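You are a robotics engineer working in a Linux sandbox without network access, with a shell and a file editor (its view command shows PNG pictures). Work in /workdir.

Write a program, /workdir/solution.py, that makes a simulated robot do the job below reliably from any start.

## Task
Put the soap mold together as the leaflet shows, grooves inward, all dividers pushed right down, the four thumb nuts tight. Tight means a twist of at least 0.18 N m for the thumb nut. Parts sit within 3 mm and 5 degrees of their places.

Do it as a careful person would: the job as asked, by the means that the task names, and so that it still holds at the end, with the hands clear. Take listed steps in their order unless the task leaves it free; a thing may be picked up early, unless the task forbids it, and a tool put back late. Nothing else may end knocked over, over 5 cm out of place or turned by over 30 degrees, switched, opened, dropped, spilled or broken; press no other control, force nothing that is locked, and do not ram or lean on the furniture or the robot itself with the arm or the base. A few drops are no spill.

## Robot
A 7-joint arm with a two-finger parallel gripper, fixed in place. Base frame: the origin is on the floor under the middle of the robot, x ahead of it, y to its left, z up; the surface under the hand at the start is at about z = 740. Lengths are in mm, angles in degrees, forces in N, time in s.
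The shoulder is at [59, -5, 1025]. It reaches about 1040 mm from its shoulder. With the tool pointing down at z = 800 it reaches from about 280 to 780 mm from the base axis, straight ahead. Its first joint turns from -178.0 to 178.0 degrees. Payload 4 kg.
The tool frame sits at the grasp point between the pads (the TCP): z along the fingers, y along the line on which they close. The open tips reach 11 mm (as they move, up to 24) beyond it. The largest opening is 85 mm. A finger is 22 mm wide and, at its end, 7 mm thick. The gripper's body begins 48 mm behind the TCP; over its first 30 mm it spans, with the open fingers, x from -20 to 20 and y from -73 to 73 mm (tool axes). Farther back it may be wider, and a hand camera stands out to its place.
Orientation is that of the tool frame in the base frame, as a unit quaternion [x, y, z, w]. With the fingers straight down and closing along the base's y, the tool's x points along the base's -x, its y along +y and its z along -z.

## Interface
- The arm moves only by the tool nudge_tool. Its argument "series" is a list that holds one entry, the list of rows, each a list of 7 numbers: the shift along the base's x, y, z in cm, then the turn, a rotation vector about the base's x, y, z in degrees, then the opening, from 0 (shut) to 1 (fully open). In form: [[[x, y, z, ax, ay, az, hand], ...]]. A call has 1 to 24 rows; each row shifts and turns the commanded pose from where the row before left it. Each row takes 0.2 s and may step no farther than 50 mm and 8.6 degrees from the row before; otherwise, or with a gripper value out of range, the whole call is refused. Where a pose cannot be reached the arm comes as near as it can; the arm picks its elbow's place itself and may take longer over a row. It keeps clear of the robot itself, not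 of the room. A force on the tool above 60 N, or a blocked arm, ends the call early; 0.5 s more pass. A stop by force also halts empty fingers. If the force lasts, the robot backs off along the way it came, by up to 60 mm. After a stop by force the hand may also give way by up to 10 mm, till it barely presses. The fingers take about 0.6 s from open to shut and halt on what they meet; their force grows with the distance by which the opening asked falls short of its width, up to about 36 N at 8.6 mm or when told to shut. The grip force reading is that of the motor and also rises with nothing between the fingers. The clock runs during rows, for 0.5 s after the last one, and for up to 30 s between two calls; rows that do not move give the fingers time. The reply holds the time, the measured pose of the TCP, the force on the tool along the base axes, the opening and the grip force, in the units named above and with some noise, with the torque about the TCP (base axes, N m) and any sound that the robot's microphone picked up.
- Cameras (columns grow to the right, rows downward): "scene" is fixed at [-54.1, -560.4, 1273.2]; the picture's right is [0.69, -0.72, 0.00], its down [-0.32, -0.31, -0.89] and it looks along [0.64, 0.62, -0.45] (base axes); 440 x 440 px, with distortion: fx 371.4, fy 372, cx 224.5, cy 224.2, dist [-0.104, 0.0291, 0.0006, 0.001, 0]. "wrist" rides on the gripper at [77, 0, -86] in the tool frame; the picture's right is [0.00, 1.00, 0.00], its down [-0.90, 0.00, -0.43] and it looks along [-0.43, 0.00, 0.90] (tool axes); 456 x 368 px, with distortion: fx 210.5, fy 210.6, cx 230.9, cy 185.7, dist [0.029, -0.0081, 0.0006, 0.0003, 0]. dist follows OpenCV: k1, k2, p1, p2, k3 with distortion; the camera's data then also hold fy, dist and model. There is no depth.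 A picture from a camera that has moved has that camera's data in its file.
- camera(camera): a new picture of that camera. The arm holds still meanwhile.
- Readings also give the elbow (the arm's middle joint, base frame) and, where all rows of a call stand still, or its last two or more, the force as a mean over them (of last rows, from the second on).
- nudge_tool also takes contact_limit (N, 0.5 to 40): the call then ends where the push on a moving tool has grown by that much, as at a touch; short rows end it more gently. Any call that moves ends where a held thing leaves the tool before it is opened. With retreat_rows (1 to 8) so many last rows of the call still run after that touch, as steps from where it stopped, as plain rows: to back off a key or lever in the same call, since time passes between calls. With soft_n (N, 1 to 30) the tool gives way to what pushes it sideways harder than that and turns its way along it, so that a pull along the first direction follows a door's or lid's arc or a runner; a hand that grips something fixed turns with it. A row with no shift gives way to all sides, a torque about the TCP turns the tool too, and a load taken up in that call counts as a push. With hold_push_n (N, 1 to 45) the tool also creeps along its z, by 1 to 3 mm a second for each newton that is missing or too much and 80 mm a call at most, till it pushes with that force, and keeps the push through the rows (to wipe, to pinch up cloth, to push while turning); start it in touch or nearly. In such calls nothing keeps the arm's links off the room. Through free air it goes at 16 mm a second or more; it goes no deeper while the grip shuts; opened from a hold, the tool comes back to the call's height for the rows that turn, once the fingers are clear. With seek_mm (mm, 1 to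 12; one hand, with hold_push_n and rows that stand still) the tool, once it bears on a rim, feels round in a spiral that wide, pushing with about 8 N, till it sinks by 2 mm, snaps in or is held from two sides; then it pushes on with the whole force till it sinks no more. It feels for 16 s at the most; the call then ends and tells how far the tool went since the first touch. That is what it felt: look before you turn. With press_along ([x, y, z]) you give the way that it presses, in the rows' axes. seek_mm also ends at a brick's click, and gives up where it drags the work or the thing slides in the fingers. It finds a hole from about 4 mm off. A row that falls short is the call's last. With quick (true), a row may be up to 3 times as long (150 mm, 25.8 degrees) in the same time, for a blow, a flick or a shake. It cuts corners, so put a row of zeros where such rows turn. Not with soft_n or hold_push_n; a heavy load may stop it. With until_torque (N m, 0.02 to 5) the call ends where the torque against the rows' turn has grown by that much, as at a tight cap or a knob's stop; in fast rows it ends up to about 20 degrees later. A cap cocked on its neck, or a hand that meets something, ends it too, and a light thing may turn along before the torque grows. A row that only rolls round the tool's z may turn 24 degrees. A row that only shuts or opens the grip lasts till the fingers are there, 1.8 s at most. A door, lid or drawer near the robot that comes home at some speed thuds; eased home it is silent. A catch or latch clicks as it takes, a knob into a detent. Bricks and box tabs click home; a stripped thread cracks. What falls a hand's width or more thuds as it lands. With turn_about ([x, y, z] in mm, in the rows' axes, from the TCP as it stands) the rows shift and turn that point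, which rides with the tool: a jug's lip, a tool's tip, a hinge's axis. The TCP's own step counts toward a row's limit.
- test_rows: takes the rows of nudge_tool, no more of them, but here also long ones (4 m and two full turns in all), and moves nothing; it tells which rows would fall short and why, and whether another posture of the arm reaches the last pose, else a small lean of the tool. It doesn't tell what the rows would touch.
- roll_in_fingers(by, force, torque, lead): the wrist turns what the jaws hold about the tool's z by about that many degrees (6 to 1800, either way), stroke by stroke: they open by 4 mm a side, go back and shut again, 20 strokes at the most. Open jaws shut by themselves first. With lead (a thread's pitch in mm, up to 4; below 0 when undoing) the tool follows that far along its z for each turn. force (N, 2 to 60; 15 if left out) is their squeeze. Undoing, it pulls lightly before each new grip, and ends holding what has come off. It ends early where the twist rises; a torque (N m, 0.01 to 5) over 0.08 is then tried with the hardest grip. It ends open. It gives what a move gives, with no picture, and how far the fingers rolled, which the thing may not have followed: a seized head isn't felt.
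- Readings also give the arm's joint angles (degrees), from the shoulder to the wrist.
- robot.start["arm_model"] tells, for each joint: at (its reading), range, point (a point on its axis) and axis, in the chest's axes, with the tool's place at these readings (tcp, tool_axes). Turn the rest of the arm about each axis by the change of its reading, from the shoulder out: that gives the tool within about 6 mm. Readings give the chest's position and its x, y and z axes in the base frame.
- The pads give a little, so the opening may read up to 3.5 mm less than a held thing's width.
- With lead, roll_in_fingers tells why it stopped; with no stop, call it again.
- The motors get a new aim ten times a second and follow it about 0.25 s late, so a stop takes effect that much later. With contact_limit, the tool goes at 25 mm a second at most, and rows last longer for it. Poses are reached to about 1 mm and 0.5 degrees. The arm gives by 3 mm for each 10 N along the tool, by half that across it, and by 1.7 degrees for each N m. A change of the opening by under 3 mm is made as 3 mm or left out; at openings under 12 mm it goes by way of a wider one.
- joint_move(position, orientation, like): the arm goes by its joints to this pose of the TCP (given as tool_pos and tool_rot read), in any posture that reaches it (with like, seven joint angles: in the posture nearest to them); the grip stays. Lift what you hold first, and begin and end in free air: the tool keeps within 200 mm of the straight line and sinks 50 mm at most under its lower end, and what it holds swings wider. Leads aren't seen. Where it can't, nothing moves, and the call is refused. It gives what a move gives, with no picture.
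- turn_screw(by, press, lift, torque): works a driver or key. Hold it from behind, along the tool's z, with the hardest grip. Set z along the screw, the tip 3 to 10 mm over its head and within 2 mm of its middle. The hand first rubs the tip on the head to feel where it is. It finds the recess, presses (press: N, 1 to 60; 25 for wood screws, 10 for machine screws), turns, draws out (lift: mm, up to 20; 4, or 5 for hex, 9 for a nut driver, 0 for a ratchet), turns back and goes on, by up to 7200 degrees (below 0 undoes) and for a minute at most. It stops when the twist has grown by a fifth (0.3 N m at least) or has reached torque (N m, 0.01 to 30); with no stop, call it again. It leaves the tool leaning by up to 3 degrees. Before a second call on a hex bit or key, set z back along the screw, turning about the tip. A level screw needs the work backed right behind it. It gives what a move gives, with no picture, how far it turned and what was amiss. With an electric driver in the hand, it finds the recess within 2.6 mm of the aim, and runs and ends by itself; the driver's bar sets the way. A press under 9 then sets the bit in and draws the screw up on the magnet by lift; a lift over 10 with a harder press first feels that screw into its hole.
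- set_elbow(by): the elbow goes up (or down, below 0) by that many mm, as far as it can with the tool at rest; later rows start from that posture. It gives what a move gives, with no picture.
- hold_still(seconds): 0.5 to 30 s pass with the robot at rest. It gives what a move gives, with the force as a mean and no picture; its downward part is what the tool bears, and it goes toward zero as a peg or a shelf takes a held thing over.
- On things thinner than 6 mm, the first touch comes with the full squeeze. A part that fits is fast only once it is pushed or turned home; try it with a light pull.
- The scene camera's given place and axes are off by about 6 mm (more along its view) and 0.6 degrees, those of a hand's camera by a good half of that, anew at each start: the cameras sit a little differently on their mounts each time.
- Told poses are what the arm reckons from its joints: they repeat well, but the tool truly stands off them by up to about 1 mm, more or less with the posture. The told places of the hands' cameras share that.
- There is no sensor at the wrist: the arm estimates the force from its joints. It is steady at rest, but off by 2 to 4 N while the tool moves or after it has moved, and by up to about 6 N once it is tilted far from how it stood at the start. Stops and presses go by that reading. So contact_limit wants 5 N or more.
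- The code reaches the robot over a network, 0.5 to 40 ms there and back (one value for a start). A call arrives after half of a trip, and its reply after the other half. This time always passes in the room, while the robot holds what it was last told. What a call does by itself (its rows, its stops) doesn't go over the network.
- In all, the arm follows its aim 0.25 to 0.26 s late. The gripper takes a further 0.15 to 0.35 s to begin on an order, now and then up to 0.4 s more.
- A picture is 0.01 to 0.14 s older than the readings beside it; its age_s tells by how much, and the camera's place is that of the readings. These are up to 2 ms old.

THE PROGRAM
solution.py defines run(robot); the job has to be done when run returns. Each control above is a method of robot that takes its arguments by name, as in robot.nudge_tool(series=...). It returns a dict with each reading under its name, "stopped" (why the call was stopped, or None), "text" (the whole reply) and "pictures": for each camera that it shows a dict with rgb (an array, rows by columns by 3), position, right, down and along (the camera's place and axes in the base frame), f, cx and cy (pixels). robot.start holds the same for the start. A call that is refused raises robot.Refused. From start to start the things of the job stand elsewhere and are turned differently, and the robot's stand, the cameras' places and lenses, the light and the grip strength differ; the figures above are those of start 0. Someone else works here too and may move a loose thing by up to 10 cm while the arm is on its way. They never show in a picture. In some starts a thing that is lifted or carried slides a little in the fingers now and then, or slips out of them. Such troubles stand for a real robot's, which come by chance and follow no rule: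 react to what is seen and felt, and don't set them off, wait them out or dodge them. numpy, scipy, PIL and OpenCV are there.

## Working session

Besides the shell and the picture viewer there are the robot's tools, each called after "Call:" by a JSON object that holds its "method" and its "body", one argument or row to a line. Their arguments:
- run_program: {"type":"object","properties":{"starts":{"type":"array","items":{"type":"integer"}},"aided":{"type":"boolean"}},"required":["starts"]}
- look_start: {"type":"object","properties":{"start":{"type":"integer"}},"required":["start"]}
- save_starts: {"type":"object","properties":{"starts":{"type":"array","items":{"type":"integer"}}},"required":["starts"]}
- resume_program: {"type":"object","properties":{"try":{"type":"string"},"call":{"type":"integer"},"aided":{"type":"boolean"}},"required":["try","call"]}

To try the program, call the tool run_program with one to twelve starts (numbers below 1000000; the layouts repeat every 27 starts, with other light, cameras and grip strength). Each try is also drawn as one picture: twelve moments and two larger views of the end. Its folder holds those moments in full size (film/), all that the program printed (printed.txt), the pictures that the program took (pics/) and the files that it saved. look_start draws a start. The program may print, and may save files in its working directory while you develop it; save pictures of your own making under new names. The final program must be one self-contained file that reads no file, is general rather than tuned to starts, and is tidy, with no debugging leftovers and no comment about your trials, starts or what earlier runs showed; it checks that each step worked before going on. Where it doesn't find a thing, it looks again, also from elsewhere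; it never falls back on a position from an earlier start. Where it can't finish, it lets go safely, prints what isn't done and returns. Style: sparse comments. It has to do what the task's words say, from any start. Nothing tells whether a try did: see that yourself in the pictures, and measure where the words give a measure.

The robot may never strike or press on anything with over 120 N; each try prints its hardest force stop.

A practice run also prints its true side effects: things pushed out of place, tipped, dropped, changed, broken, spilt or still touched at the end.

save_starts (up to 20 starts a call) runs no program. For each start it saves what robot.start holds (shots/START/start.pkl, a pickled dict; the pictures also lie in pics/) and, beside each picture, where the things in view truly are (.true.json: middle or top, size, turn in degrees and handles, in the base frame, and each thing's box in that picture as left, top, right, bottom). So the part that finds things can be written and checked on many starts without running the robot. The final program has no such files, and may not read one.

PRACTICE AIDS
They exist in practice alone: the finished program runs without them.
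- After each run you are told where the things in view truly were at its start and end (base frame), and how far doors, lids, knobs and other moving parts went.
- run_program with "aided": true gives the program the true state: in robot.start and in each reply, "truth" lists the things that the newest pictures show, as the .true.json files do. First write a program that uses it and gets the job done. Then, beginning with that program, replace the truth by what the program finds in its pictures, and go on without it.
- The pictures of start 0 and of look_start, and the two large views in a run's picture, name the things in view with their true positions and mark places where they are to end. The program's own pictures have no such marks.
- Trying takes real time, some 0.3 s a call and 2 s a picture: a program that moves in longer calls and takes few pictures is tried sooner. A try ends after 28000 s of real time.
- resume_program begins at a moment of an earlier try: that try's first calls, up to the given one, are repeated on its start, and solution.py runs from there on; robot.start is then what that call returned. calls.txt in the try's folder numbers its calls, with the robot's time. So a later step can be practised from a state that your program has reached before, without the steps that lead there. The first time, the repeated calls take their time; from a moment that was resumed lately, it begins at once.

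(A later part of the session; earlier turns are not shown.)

```bash
cd /workdir && ls && wc -l src/*.py && cat dev/final.sh dev/mk.sh
```

```text
__pycache__
dev
pics
runs
shots
solution.py
src
src_013
src_014
src_017
src_019
src_020
src_021
src_023
src_024
src_031
src_033
src_037
src_038
src_039
src_042
src_AB
start0
v
    69 src/00_head.py
   149 src/10_shapes.py
   198 src/20_vision.py
   402 src/30_search.py
   157 src/40_arm.py
   143 src/45_grasp.py
  1152 src/50_job.py
  2270 total
#!/bin/bash
# tidy build: no logging
cd /workdir; cat src/[0-8]*.py | grep -v '#DBG' | python3 -c "
import sys,re
s=sys.stdin.read()
s=re.sub(r'\n{4,}','\n\n\n',s)
s=re.sub(r'\n+(# -{64} )',r'\n\n\n\1',s)
open(sys.argv[1],'w').write(s.rstrip()+'\n')" ${1:-solution.py}
python3 -m py_compile ${1:-solution.py}; grep -nE '\b(log|rep|describe|keep_view|keep_job|truth_of|TRUE_NAME|VERBOSE|Spy|traceback|pickle|time)\b[(.\[]' ${1:-solution.py} | grep -v 'cv2.log'; wc ${1:-solution.py}
#!/bin/bash
cd /workdir; cat src/[0-8]*.py dev/dbg.py "$@" > solution.py; python3 -m py_compile solution.py
```

```bash
cd /workdir && cat src/50_job.py
```

```text
# ---------------------------------------------------------------- the mold

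class Seat:
    """Where a part belongs on the base.

    rims are the heights over that at which its tips, `tip` from its middle, must find an opening; rest is
    a place beside the seat where it can be pressed level; lead keeps a tip off the bottom of its groove.
    """

    def __init__(self, shape, place, rest, rims, tip=0.0, lead=0.0):
        self.shape, self.T, self.rest, self.rims, self.tip, self.lead = shape, flat(*place), rest, rims, tip, lead
        self.part = None


def seats():
    top, both = BASE_H + WALL_H, (-1, 1)
    return ([Seat(SIDE, (0, s * STUD_Y, BASE_H, 90 + 90 * s), (12, 0, STUD_TOP - BASE_H), STUD_STEPS - BASE_H, STUD_X)
             for s in both]
            + [Seat(END, (s * END_X, 0, BASE_H, 90 * s), (0, 13, WALL_H), [WALL_H], END.length / 2, 2.0) for s in both]
            + [Seat(LONG, (0, -s * LONG_Y, BASE_H, 90 + 90 * s), (0, STUD_Y - LONG_Y, WALL_H),
                    [WALL_H], LONG.length / 2, 1.5) for s in both]
            + [Seat(CROSS, (s * CROSS_X, 0, BASE_H, 90), (6, 12, WALL_H), [WALL_H], CROSS.length / 2, 0.5)
               for s in (0, -1, 1)]
            + [Seat(BATTEN, (s * STUD_X, 0, top, 90), (0, 65 * s, 0), STUD_STEPS - top, STUD_Y) for s in both]
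            + [Seat(NUT, (x, y, top + BATTEN_H), (0, -0.45 * y, 0), [NUT_H])
               for x, y in (STUDS[i] for i in (0, 3, 1, 2))])


# offsets (along the part, away from the blocked tip; across it) that are tried in turn
GROOVE_FEELERS = [(0, 0), (0.8, 0.5), (0.8, -0.5), (1.8, 0), (1, 2), (1, -2),
                  (2.8, 0.5), (2.2, -2), (2.2, 2), (-1, 0), (3.8, 0)]
HOLE_FEELERS = [(0, 0)] + [(r * np.cos(a), r * np.sin(a))
                           for r, count, first in ((1.3, 6, 0), (2.4, 6, 0.5), (2.6, 6, 0), (3.6, 12, 0.5))
                           for a in (np.argsort(np.arange(count) % 2, kind='stable') + first) * 2 * np.pi / count]
WIGGLES = [(0, 0)] + [(s * b, s * a) for b, a in ((0, 0.6), (0.7, 0), (0, 1.2), (0.7, 0.9), (0.7, -0.9), (1.4, 0))
                      for s in (1, -1)]
# offsets through which a tip is swung on a rim until it drops in
GROOVE_SWING = [(0.7, 1.3), (-0.7, 1.3), (-0.7, -1.3), (0.7, -1.3)]
HOLE_SWING = [(along, way * across) for along, way in ((0, 1), (1.1, -1), (-1.1, 1)) for across in (-3.5, 0, 3.5)]
THREAD_H, SEATED = 6.0, 2.3
TORQUE = 0.3


def headroom(shape):
    """The clearance under a carried part that allows for its sliding down in the fingers."""
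    return min(shape.height, 32) + 12


class Job:
    def __init__(self, robot):
        self.arm, self.seats = Arm(robot), seats()
        self.untested = [s for s in self.seats if s.shape is NUT]
        self.board = self.base = None
        self.held = self.grip = self.full_grip = self.span = self.origin = None
        self.loose, self.views, self.surveys, self.white = [], [], 0, np.ones(3, np.float32)
        self.homes, self.pushes, self.attempt, self.random = {}, [], 0, np.random.default_rng(0)

    @property
    def placed(self):
        return [s.part for s in self.seats if s.part]

    @property
    def scene(self):
        return [self.base] + self.placed + self.loose

    def scene_for(self, shape):
        """What a loose part of this shape must not be confused with: the racks' rails look like battens."""
        return self.scene + [Part(RACKS, self.board)] * (shape is BATTEN)

    def whim(self):
        """A chance cost, so that a step that failed is not done in the same way again."""
        return self.random.uniform(0, 15 * self.attempt)

    def obstacles(self, but=None):
        return [Part(BOARD, self.board), Part(RACKS, self.board), Part(POSTS, self.base.T)] + [
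            p for p in self.scene if p is not but]

    def floor(self, xy):
        """The height of the table, the board or the mold at these places."""
        top = TABLE_Z
        for part in [Part(BOARD, self.board), self.base] + self.placed:
            local, boxes = apply(inv(part.T), np.insert(xy, 2, 0, -1))[..., None, :2], part.shape.boxes
            over = ((boxes[:, 0, :2] < local) & (local < boxes[:, 1, :2])).all(-1)
            top = np.maximum(top, (over * (part.T[2, 3] + boxes[:, 1, 2])).max(-1))
        return top

    # ------------------------------------------------------------ moving and looking

    def go(self, T, z=TRAVEL_Z):
        """To T, over everything on the table."""
        arm, here = self.arm, self.arm.aimed
        z += 55 * max(abs(here[2, 1]), abs(T[2, 1]))
        if self.held:
            hang = max(A[2, 3] - apply(A @ self.grip, self.held.shape.points)[:, 2].min() for A in (here, T))
            z = max(z, BOARD_Z + STUD_TOP + 20 + hang)
        near = norm((T - here)[:2, 3]) < 15 and norm(difference(here, T)[3:]) < 8
        stop = arm.move(*([] if near else [raised(A, z) for A in (here, T) if A[2, 3] < z - 1]), T)
        if stop == OUT_OF_REACH:
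            arm.move(raised(arm.aimed, z + 60))
            arm.unfold(raised(T, z + 60))
            stop = arm.move(T)
        if not stop and norm((arm.T - T)[:3, 3]) > 3:
            log('   LAG', difference(arm.T, T))  #DBG
            arm.follow([T] * 3)
            arm.aimed = arm.T
            stop = arm.move(T)
        if stop:
            raise Trouble('the arm was stopped on its way')
        self.check_held()

    def look_at(self, point, eye_z=1000.0):
        if self.board is not None:
            point = apply(self.board, np.clip(apply(inv(self.board), point), (-480, -250, 0), (540, 130, 100)))
        if self.held:
            self.go(vantage(point, eye_z + 70, self.arm.mount, (10, 0)))
        else:
            self.arm.asked = FULL_OPENING
            self.go(vantage(point, eye_z, self.arm.mount))
        return self.look()

    def look(self):
        view = self.arm.look()
        view.soft *= self.white
        if self.held:
            self.held.T = view.hand @ self.grip
            view.carried = [Part(self.held.shape, self.held.T)]
        keep_view(view)  #DBG
        return view

    def spot_base(self):
        """The base's rough pose, and the views that it took."""
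        self.arm.unfold(aim((500, 80, 1020), 0, 25))
        views = []
        for y in (None, -150, 330):
            views.append(self.look() if y is None else self.look_at(np.array([650, y, BOARD_Z]), 1120))
            bases = [Part(BASE, flat(x, y, BOARD_Z, yaw - 180))
                     for x, y, yaw in Plan(views, BASE, BOARD_Z + BASE_H, WORK_AREA).rectangles(*LINER, 3)]
            for base in bases:
                fit(views, [base], (10, 10, 6, 0.5, 0.5, 5), view_error=FIXED)
                log('    cand', describe(base))  #DBG
            base = max(bases, key=lambda p: p.support, default=None)
            if base and base.support > 0.5:
                return Part(BASE, flat(*base.T[:2, 3], BOARD_Z, yaw_of(base.T))), views
        raise Trouble('the base is not in sight')

    def find_base(self):
        """Finds the base, and corrects on it the arm's heights and the camera's mount and colours."""
        for _ in range(3):
            rough, views = self.spot_base()
            for offset, side, lean in (((-90, -170, 930), 0, 15), ((-30, -50, 895), 100, 0), ((-100, 0, 900), 0, 30),
                                       ((-40, 0, 885), 0, 0), ((-30, 50, 895), -100, 0), ((-90, 170, 930), 0, 15)):
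                self.go(raised(aim(rough.T[:3, 3] * [1, 1, 0] + offset, side, lean), 0), 880)
                views.append(self.look())
            before = self.arm.mount.copy()  #DBG
            self.base = calibrate(views, rough)
            log('base', describe(self.base), 'mount', untwist(inv(before) @ self.arm.mount))  #DBG
            if self.base.support > 0.5:
                break
        if self.base.support < 0.35:
            raise Trouble('the base could not be measured')
        excess = self.press(apply(self.base.T, Z * BASE_H), STUD_TOP - 10)
        if abs(excess) < 7:
            self.arm.zero(excess)
            for view in views:
                view.hand = shifted(view.hand, -Z * excess)
            self.base = calibrate(views, self.base)
        log('base again', describe(self.base), 'datum', excess)  #DBG
        self.base.T = flat(*self.base.T[:3, 3], yaw_of(self.base.T))
        liner = apply(self.base.T, LINER_SPOTS * (0.7, 0.7, 1))
        self.white = 220 / np.median(np.vstack([v.colours(liner, []) for v in views]), axis=0).astype(np.float32)
        for view in views:
            view.soft *= self.white
        self.views = views

    def missing(self, shape):
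        return sum(s.shape is shape and not s.part for s in self.seats) - sum(p.shape is shape for p in self.loose)

    def survey(self):
        """Looks over the whole table, each time from other places, for the parts that are missing."""
        anchor = flat(*apply(self.base.T, (0, -35, 0))[:2], BOARD_Z, -90) if self.board is None else self.board
        dx, dy = ((0, 0), (45, 60), (-45, -50), (0, 100))[self.surveys % 4]
        views = [] if self.surveys else self.views
        self.surveys += 1
        for x, y in ((215, 0), (410, 30), (110, -135), (-110, -135), (-235, -40), (-400, 30), (-260, 70)):
            views.append(self.look_at(apply(anchor, (x + dx, y + dy, 20)), 1040))
        if self.surveys > 1:
            views += self.mold_views()
        for shape in (END, LONG, CROSS, SIDE, BATTEN, NUT):
            if shape is SIDE and self.board is None:
                self.board = self.board_under_racks()
                if self.board is None:
                    return
            if self.missing(shape) > 0:
                props = self.obstacles() if self.surveys > 1 and self.board is not None else ()
                self.loose += find(shape, views, self.table_area(), self.scene_for(shape), self.floor,
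                                   self.missing(shape), props)
        for p in self.loose:  #DBG
            log('  loose', describe(p))  #DBG

    def find_dropped(self, shape, T):
        """Looks for a part that left the fingers at T; a board that lies flat is taken to point the same way."""
        views = [self.look_at(np.r_[T[:2, 3] + offset, 770], 1030) for offset in ((0, -60), (50, 0), (0, 60), (-50, 0))]
        found = find(shape, views, self.table_area(T[:3, 3], 220), self.scene_for(shape), self.floor, 1,
                     self.obstacles())
        for part in found:
            if shape in (SIDE, END) and abs(part.T[2, 2]) < 0.1 and part.T[:3, 0] @ T[:3, 0] < 0:
                part.T = part.T @ about_middle(shape, 180 * Y)
        self.loose += found
        log('  DROPPED', T[:3, 3], *map(describe, found))  #DBG

    def table_area(self, point=SHOULDER, reach=1000):
        """The part of the table that lies within this reach of a point."""
        if self.board is None:
            return WORK_AREA
        corners = np.sort(apply(self.board, list(product(TABLE_AREA[::2], TABLE_AREA[1::2], [0])))[:, :2], axis=0)
        low, high = corners[:2].mean(0), corners[2:].mean(0)
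        return np.clip(around(np.clip(point[:2], low, high), reach), [*low, *low], [*high, *high])

    def board_under_racks(self):
        boards = [flat(*p.T[:2, 3], BOARD_Z, wrap(2 * yaw_of(p.T)) / 2 - 90) @ flat(-slot, 0, 0)
                  for p in self.loose for slot in RACK_SLOTS[p.shape.name]]

        def misfit(T):
            return sum(min(20, *(norm(apply(T, (x, 0, 0))[:2] - p.T[:2, 3]) for x in RACK_SLOTS[p.shape.name]))
                       for p in self.loose)
        return min(boards, key=misfit) if len(self.loose) > 2 else None

    def shift_mold(self, T):
        change = flat(*T[:2, 3], BOARD_Z, yaw_of(T)) @ inv(self.base.T)
        for part in [self.base] + self.placed:
            part.T = change @ part.T

    def drawn_mold(self):
        """The mold so far as one rigid part, with everything exactly in its seat."""
        return merged([self.base] + [Part(s.shape, self.base.T @ s.T) for s in self.seats if s.part])

    def track_mold(self, views, least):
        """Corrects the mold's pose as a whole, searching round about if in doubt; tells whether it was found."""
        drawn = self.drawn_mold()

        def fitted(T):
            mold = Part(drawn.shape, scanned(Part(drawn.shape, T), views, self.loose))
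            fit([copy(v) for v in views], [mold], (5, 5, 0.1, 0.05, 0.05, 2), self.loose, (3, 2, 1.5, 1.5))
            colours = np.vstack([v.colours(apply(mold.T, LINER_SPOTS), [mold]) for v in views] + [self.white])
            mold.merit = mold.support * mold.seen ** 0.25 * (1 + 0.5 * likeness(colours[None], BASE).mean())
            log('    cand', describe(mold), '%.2f' % mold.merit)  #DBG
            return mold

        molds = [fitted(drawn.T)]
        if molds[0].support < 0.63 or len(self.placed) < 2:
            molds += [fitted(T) for T in mold_guesses(drawn, views, around(drawn.T[:2, 3], 240), 3)]
        mold = max(molds, key=lambda p: p.merit * (1.05 if p is molds[0] else 1))
        log('  track', describe(mold), 'moved', untwist(inv(self.base.T) @ mold.T))  #DBG
        if mold.support > least:
            self.shift_mold(mold.T)
        return mold.support > least

    def mold_views(self, spread=60, eye_z=1000):
        points = [apply(self.base.T, (x, -10, 60)) for x in (-spread, spread)]
        return [self.look_at(p, eye_z) for p in sorted(points, key=lambda p: norm(p - self.arm.aimed[:3, 3]))]

    def check_mold(self):
        """Measures the mold and each part in it."""
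        for spread, eye_z, least in ((60, 1000, 0.5), (130, 1060, 0.5), (30, 1120, 0.42)):
            before, views = self.base.T, self.mold_views(spread, eye_z)
            if self.track_mold(views, least):
                if norm((self.base.T - before)[:2, 3]) < 20:
                    break
                views = self.mold_views()
                if self.track_mold(views, least):
                    break
        else:
            raise Trouble('the mold is not in sight')
        for seat in self.seats:
            if seat.part:
                seat.part.T = self.base.T @ seat.T
        fit(views, [self.base] + self.placed, [(1, 1, 0.1, 0, 0, 0.3)] + [
            (1, 0.7, 1.5, 0.7, 0.5 * (p.shape is not NUT), 0.3 * (p.shape is not NUT)) for p in self.placed],
            self.loose, (3, 2, 1.5, 1.5))
        log('   base', describe(self.base))  #DBG
        log('   high', *['%.1f/%.2f' % (self.excess(s), s.part.support) for s in self.seats if s.part])  #DBG
        return views

    def excess(self, seat):
        """How far the higher tip of a placed part stands above its seat."""
        T = inv(self.base.T @ seat.T) @ seat.part.T
        return T[2, 3] + abs(T[2, 0]) * seat.shape.length / 2

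    def mold_stayed(self, view, least):
        mold = merged([self.base] + self.placed)
        fit([view], [mold], (5, 5, 0.1, 0.05, 0.05, 2), self.loose, view_error=2 * VIEW_ERROR)
        moved = untwist(inv(self.base.T) @ mold.T)
        log('  stayed', describe(mold), 'moved', moved)  #DBG
< truncated lines 296-834 >
...entre[1] + aside
                    if passes(i, rim, [lifted]):
                        break
                else:
                    return False
            along -= (seat.lead + shove / 2) * away
            if not any(sinks(rim, rock) for rock in ((0, 3.5) if rim > seat.rims[-1] else (0,))):
                return False
        centre = (along, across.copy())
        for back, aside in WIGGLES if seat.shape is CROSS else WIGGLES[:4]:
            heights[:] = self.height_over(goal) + 2 * bool(back or aside)
            along, across = centre[0] + back, centre[1] + aside
            arm.follow([hand()] * 2)
            heights[:] = -4
            arm.move(hand(), step=3, contact_limit=11)
            log('    sink', (back, aside), 'level %.1f' % self.height_over(goal), 'lag', self.lags(tip), 'F', arm.force)  #DBG
            if self.height_over(goal) < 3:
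                arm.move(shifted(arm.T, -Z * 10), step=3)
                log('    press', 'level %.1f' % self.height_over(goal), 'lag', self.lags(tip), 'F', arm.force)  #DBG
                if self.height_over(goal) < 1.5:
                    return True
        return False

    def feel_on(self, seat, goal):
        """Feels the held nut over the stud's tip and down to the thread; tells whether it went."""
        arm, rim = self.arm, seat.rims[0]

        def hand(offset, height):
            return goal @ flat(*offset, height) @ inv(self.grip)

        last = (0, 0)
        arm.move(shifted(arm.aimed, Z * (rim + 4 - self.height_over(goal))), hand(last, rim + 4), step=15)
        for offset in HOLE_FEELERS:
            arm.follow([hand(last, rim + 2)] + [hand(offset, rim + z) for z in (2, 2, -1, -4)])
            last = offset
            log('    feel nut', np.array(offset), 'level %.1f' % self.height_over(goal), 'F', arm.force)  #DBG
            if self.height_over(goal) < rim - 2.2:
                arm.move(hand(offset, THREAD_H - 3), step=2)
                log('    thread', 'level %.1f' % self.height_over(goal), 'F', arm.force)  #DBG
                if self.height_over(goal) < THREAD_H + 2:
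                    return True
        return False

    def shake_down(self, goal):
        """Nudges a part that hangs on the studs to and fro between open fingers; tells whether it slid down."""
        arm = self.arm
        arm.move(arm.T)
        for along in (1.2, -2.4, 1.2, 0):
            arm.grip(self.span + 4)
            sweep = np.linspace(3, 6.5, 21) * np.sin(np.arange(21) * np.pi / 4)
            arm.follow([shifted(arm.aimed, goal[:3, 1] * aside) for aside in sweep])
            if self.held.shape is BATTEN:
                return True
            arm.grip(0)
            log('   SHAKE', arm.opening)  #DBG
            if arm.opening < self.span - 5:
                return True
            arm.slide(goal[:3, 0] * along)
        return False

    def withdraw(self, seat, goal):
        """Lifts the held part straight out of its seat; tells whether it came away without the mold."""
        arm, low, rise = self.arm, self.arm.T, seat.rims[0] + 25 - self.height_over(goal)
        for sway in (0, 1.5, 3):
            steps = np.linspace(0, rise, int(abs(rise) / (3 if sway else 8)) + 2)
            arm.follow([shifted(low, Z * z + goal[:3, 1] * sway * np.sin(z / 2)) for z in steps])
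            if seat.shape is NUT or self.mold_lies(self.look_with_part()):
                return True
            log('   HOOKED')  #DBG
            arm.move(shifted(low, -Z * 2), step=5)
        return False

    def insert(self, seat, like):
        """Brings the held part into its seat, a nut only on to its thread; gives the seat's pose.

        A part that has stuck on its way down is left there, to be pressed home. A batten in a leaning
        hand gets one try only, as it turns between the pads.
        """
        for attempt in range(4):
            level = attempt > 0 and seat.shape in (END, CROSS) and self.straighten()
            goal = self.hover(seat, like)
            first = int(self.attempt + attempt + ((goal @ inv(self.grip))[:3, 0] @ goal[:3, 0] < 0)) % 2
            shove = attempt * (seat.shape in (END, LONG))
            felt = level or self.settle(self.rest_of(seat, goal))
            if felt and (self.feel_on(seat, goal) if seat.shape is NUT else self.feel_in(seat, goal, first, shove)):
                return goal
            log('   FAILED', truth_of(TRUE_NAME[seat.shape], self.held.T[:3, 3]), 'mine', middle(self.held))  #DBG
            self.check_held()
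            on_studs = felt and len(seat.rims) > 1 and self.height_over(goal) < seat.rims[1] + 4
            if on_studs and self.shake_down(goal) or not self.withdraw(seat, goal):
                return goal
            self.check_mold()
            if seat.shape is BATTEN and tilt_of(inv(self.grip)) < 165:
                break
        raise Trouble(f'the {seat.shape.name} does not go in')

    def press(self, top, clear=30):
        """Presses on a point with the shut fingertips; gives how much higher than it they were stopped."""
        arm, T = self.arm, aim(top + Z * (tip_length(0) - 0.5), heading(top))
        arm.asked = 0.0
        self.go(raised(shifted(T, Z * clear), 0), 890)
        arm.move(shifted(T, -Z * 6), step=5, contact_limit=10)
        arm.slide(-Z * 8, step=3)
        excess = arm.T[2, 3] - T[2, 3]
        arm.slide(Z * 35)
        log('  PRESS', top, '%.2f' % excess)  #DBG
        return excess

    def press_down(self, seat):
        """Presses a placed part home; gives how far it still stands above its seat."""
        shape = seat.shape
        return max(self.press(apply(self.base.T @ seat.T, (x * shape.length, 0, shape.height)))
                   for x in ((0,) if shape is NUT else (-0.3, 0.3)))

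    def verify(self, newest):
        """Presses down whatever looks high; the newest part counts as loose again if it stays so or faces out."""
        views, part, fault = self.check_mold(), newest.part, None
        for seat in self.seats:
            if seat.part and seat.shape is not NUT and (
                    self.excess(seat) > 2 or part.support < 0.5 if seat is newest else self.excess(seat) > 3.5):
                if self.press_down(seat) > SEATED and seat is newest:
                    fault = 'is not right down'
        if (part.shape.notches and facing(part, views, self.scene) < 0
                and facing(part, views + self.mold_views(110, 985), self.scene) < -0.06):
            part.T, fault = part.T @ HALF_TURN, 'has its grooves outward'
        if fault:
            self.loose.append(part)
            newest.part = None
            raise Trouble(f'the {part.shape.name} {fault}')

    # ------------------------------------------------------------ nuts

    def nut_hand(self, seat, height, roll=0.0):
        """The hand around a nut that is this high over its seat, with the fingertips clear of the batten."""
        p = np.r_[seat.part.T[:2, 3], (self.base.T @ seat.T)[2, 3] + height + 6 + tip_length(NUT.width) - 1]
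        return aim(p, heading(p - SHOULDER) + roll)

    def cinch(self, seat, height):
        """Turns a nut on with the hardest grip; tells whether it became so tight that the pads slipped.

        The fingers part as they climb a corner of the nut, which takes about twice the twist asked for.
        """
        arm, openings, slipped = self.arm, [], 0
        arm.move(self.nut_hand(seat, height, 75))
        arm.grip(0)
        if arm.opening < NUT.width - 6:
            seat.part = None
            raise Dropped('a nut is not on its stud')
        while len(openings) < 30 and slipped < 7 and not arm.spin(-5):
            openings.append(arm.opening)
            slipped += bool(slipped or arm.opening > min(openings) + 1.15)
        log('  cinch', slipped, openings, 'yaw', self.look() and truth_of('thumb nut', seat.part.T[:3, 3]))  #DBG
        arm.grip(NUT.width + 10)
        return slipped == 7

    def screw(self, seat, height, loose=True):
        """Runs the nut between the fingers down from this height; tells whether it came tight at the bottom."""
        arm, tight = self.arm, False
        for _ in range(8):
            if loose:
                rolled, stop = arm.roll(720, TORQUE)
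                height -= rolled / 360
                loose = not stop and height > 0.05
                arm.slide(Z * (self.nut_hand(seat, max(0.0, height)) - arm.aimed)[2, 3])
            else:
                tight = self.cinch(seat, max(0.0, height))
                if tight or height < -2:
                    break
                height, loose = height - 0.4, True
        log('  screwed', height, tight)  #DBG
        arm.move(raised(arm.aimed, arm.aimed[2, 3] + 40), step=20)
        return tight and height < SEATED

    def tighten(self, seat):
        """Feels whether a nut is on its stud, right down and tight, and makes it so."""
        arm = self.arm
        for attempt in range(4):
            height = max(0.0, self.press_down(seat))
            arm.asked = NUT.width + 14
            T = self.nut_hand(seat, height)
            self.go(shifted(T, Z * 25), 890)
            if arm.move(T, step=8, contact_limit=10):
                raise Trouble('the fingers met something beside a nut')
            if attempt > 1 and height > SEATED:
                height -= arm.roll(-432, 2 * TORQUE)[0] / 360
            if self.screw(seat, height, attempt > 1):
                return
        raise Trouble('a nut does not come tight')

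    # ------------------------------------------------------------ steps

    def next_loose(self, seat):
        """The part to take for this seat: first what lies on the mold, then what has fallen and can be raised."""
        goal = self.base.T @ seat.T

        def rank(part):
            clear = (np.abs(apply(inv(self.base.T), core(part))[:, :2]) > (160, 115)).any(1).all()
            flipped = part.shape is END and part.T[:3, 0] @ goal[:3, 0] < 0
            distance = norm((part.T - goal)[:3, 3]) + 5 * self.whim()
            return clear, fallen(part) != bool(self.seats[0].part), flipped, distance

        for looks in range(4):
            parts = [p for p in self.loose if p.shape is seat.shape]
            if parts and self.board is not None and (looks or self.missing(seat.shape) <= 0):
                return min(parts, key=rank)
            if looks < 3:
                self.survey()
        raise Trouble(f'no {seat.shape.name} is in sight')

    def fetch(self, seat):
        """Picks up a part for this seat; gives the pose in which it is to go there."""
        part, goal = self.next_loose(seat), self.base.T @ seat.T
        for _ in range(6):
            part, views = self.inspect(part)
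            if part.shape is NUT:
                G, way = self.plan_nut_grasp(part), goal
            else:
                G, way = self.plan_grasp(part, top_grasps(part.shape),
                                         [goal] if part.shape in (SIDE, END) else [goal, goal @ HALF_TURN])
            if not G:
                self.ready(part, views, goal[:3, 3])
                part = part if self.seats[0].part else self.next_loose(seat)
                continue
            log('  plan', untwist(G.hand @ inv(aim((0, 0, 0)))), G.opening)  #DBG
            self.pick(part, views, G)
            if part.shape is not NUT or unrest(self.grip, 0) < 2.5:
                return way
            self.put_back()
        raise Trouble(f'the {seat.shape.name} cannot be taken')

    def fill(self, seat):
        if self.seats[0].part:
            self.bring_near()
        goal = self.insert(seat, self.fetch(seat))
        if seat.shape is NUT:
            seat.part, self.held = self.held, None
            seat.part.T = goal
            keep_job(self, 'nut')  #DBG
            if not self.screw(seat, THREAD_H):
                self.check_mold()
                self.tighten(seat)
        else:
            seat.part = self.release()
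            seat.part.T = goal
        self.verify(seat)

    def free_hand(self):
        """Lays down what is held and lifts the hand clear."""
        arm = self.arm
        if self.held:
            self.put_back()
        arm.grip(max(arm.asked, arm.opening + 10))
        arm.move(raised(arm.aimed, TRAVEL_Z), step=20)

    def recover(self, trouble):
        """Frees the hand and looks for what has fallen; fallen parts that keep failing are looked for anew."""
        lost, self.held = (self.held, None) if isinstance(trouble, Dropped) else (None, self.held)
        last = lost and self.arm.T @ self.grip
        self.free_hand()
        self.check_mold()
        if lost:
            self.find_dropped(lost.shape, last)
        elif self.attempt in (3, 5):
            self.loose = [p for p in self.loose if not fallen(p)]

    def assemble(self):
        """Fills the seats in their order and then goes over the nuts once more."""
        troubles, trouble = Counter(), None
        while self.untested:
            seat = next((s for s in self.seats if not s.part), self.untested[0])
            log('=== seat', self.seats.index(seat), seat.shape.name, 'call', self.arm.robot.calls, self.arm.reading['joint angles'])  #DBG
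            keep_job(self, '%d_%d' % (self.seats.index(seat), self.arm.robot.calls))  #DBG
            self.attempt = troubles[seat]
            try:
                if trouble:
                    self.recover(trouble)
                    trouble = None
                if seat.part:
                    self.bring_near()
                    self.tighten(seat)
                    self.check_mold()
                    self.untested.remove(seat)
                else:
                    self.fill(seat)
            except (Trouble, ValueError) as error:
                log('RETRY', error, '' if isinstance(error, Trouble) else traceback.format_exc())  #DBG
                trouble, troubles[seat] = error, self.attempt + 1
                if self.attempt > 6:
                    raise

    def give_up(self):
        """Lets go: on a free place if it can, else on whatever is underneath."""
        try:
            self.free_hand()
        except Trouble:
            if self.held:
                self.arm.slide(Z * (TABLE_Z - self.arm.aimed[2, 3]), step=5, contact_limit=7)
            self.held = None
            self.free_hand()

    def undone(self):
        empty = Counter(s.shape.name for s in self.seats if not s.part)
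        steps = [f'{count} x {name} to put in' for name, count in empty.items()]
        return steps + [f'{len(self.untested)} x nut to make tight']


def run(robot):
    robot = Spy(robot)  #DBG
    job = Job(robot)
    try:
        job.find_base()
        job.survey()
        job.assemble()
        print('The mold is assembled and its four nuts are tight.')
    except Exception as error:
        log('TROUBLE', traceback.format_exc())  #DBG
        print(f'Stopped: {error}. Not done: {", ".join(job.undone())}.')
        with suppress(Exception):
            job.give_up()
```

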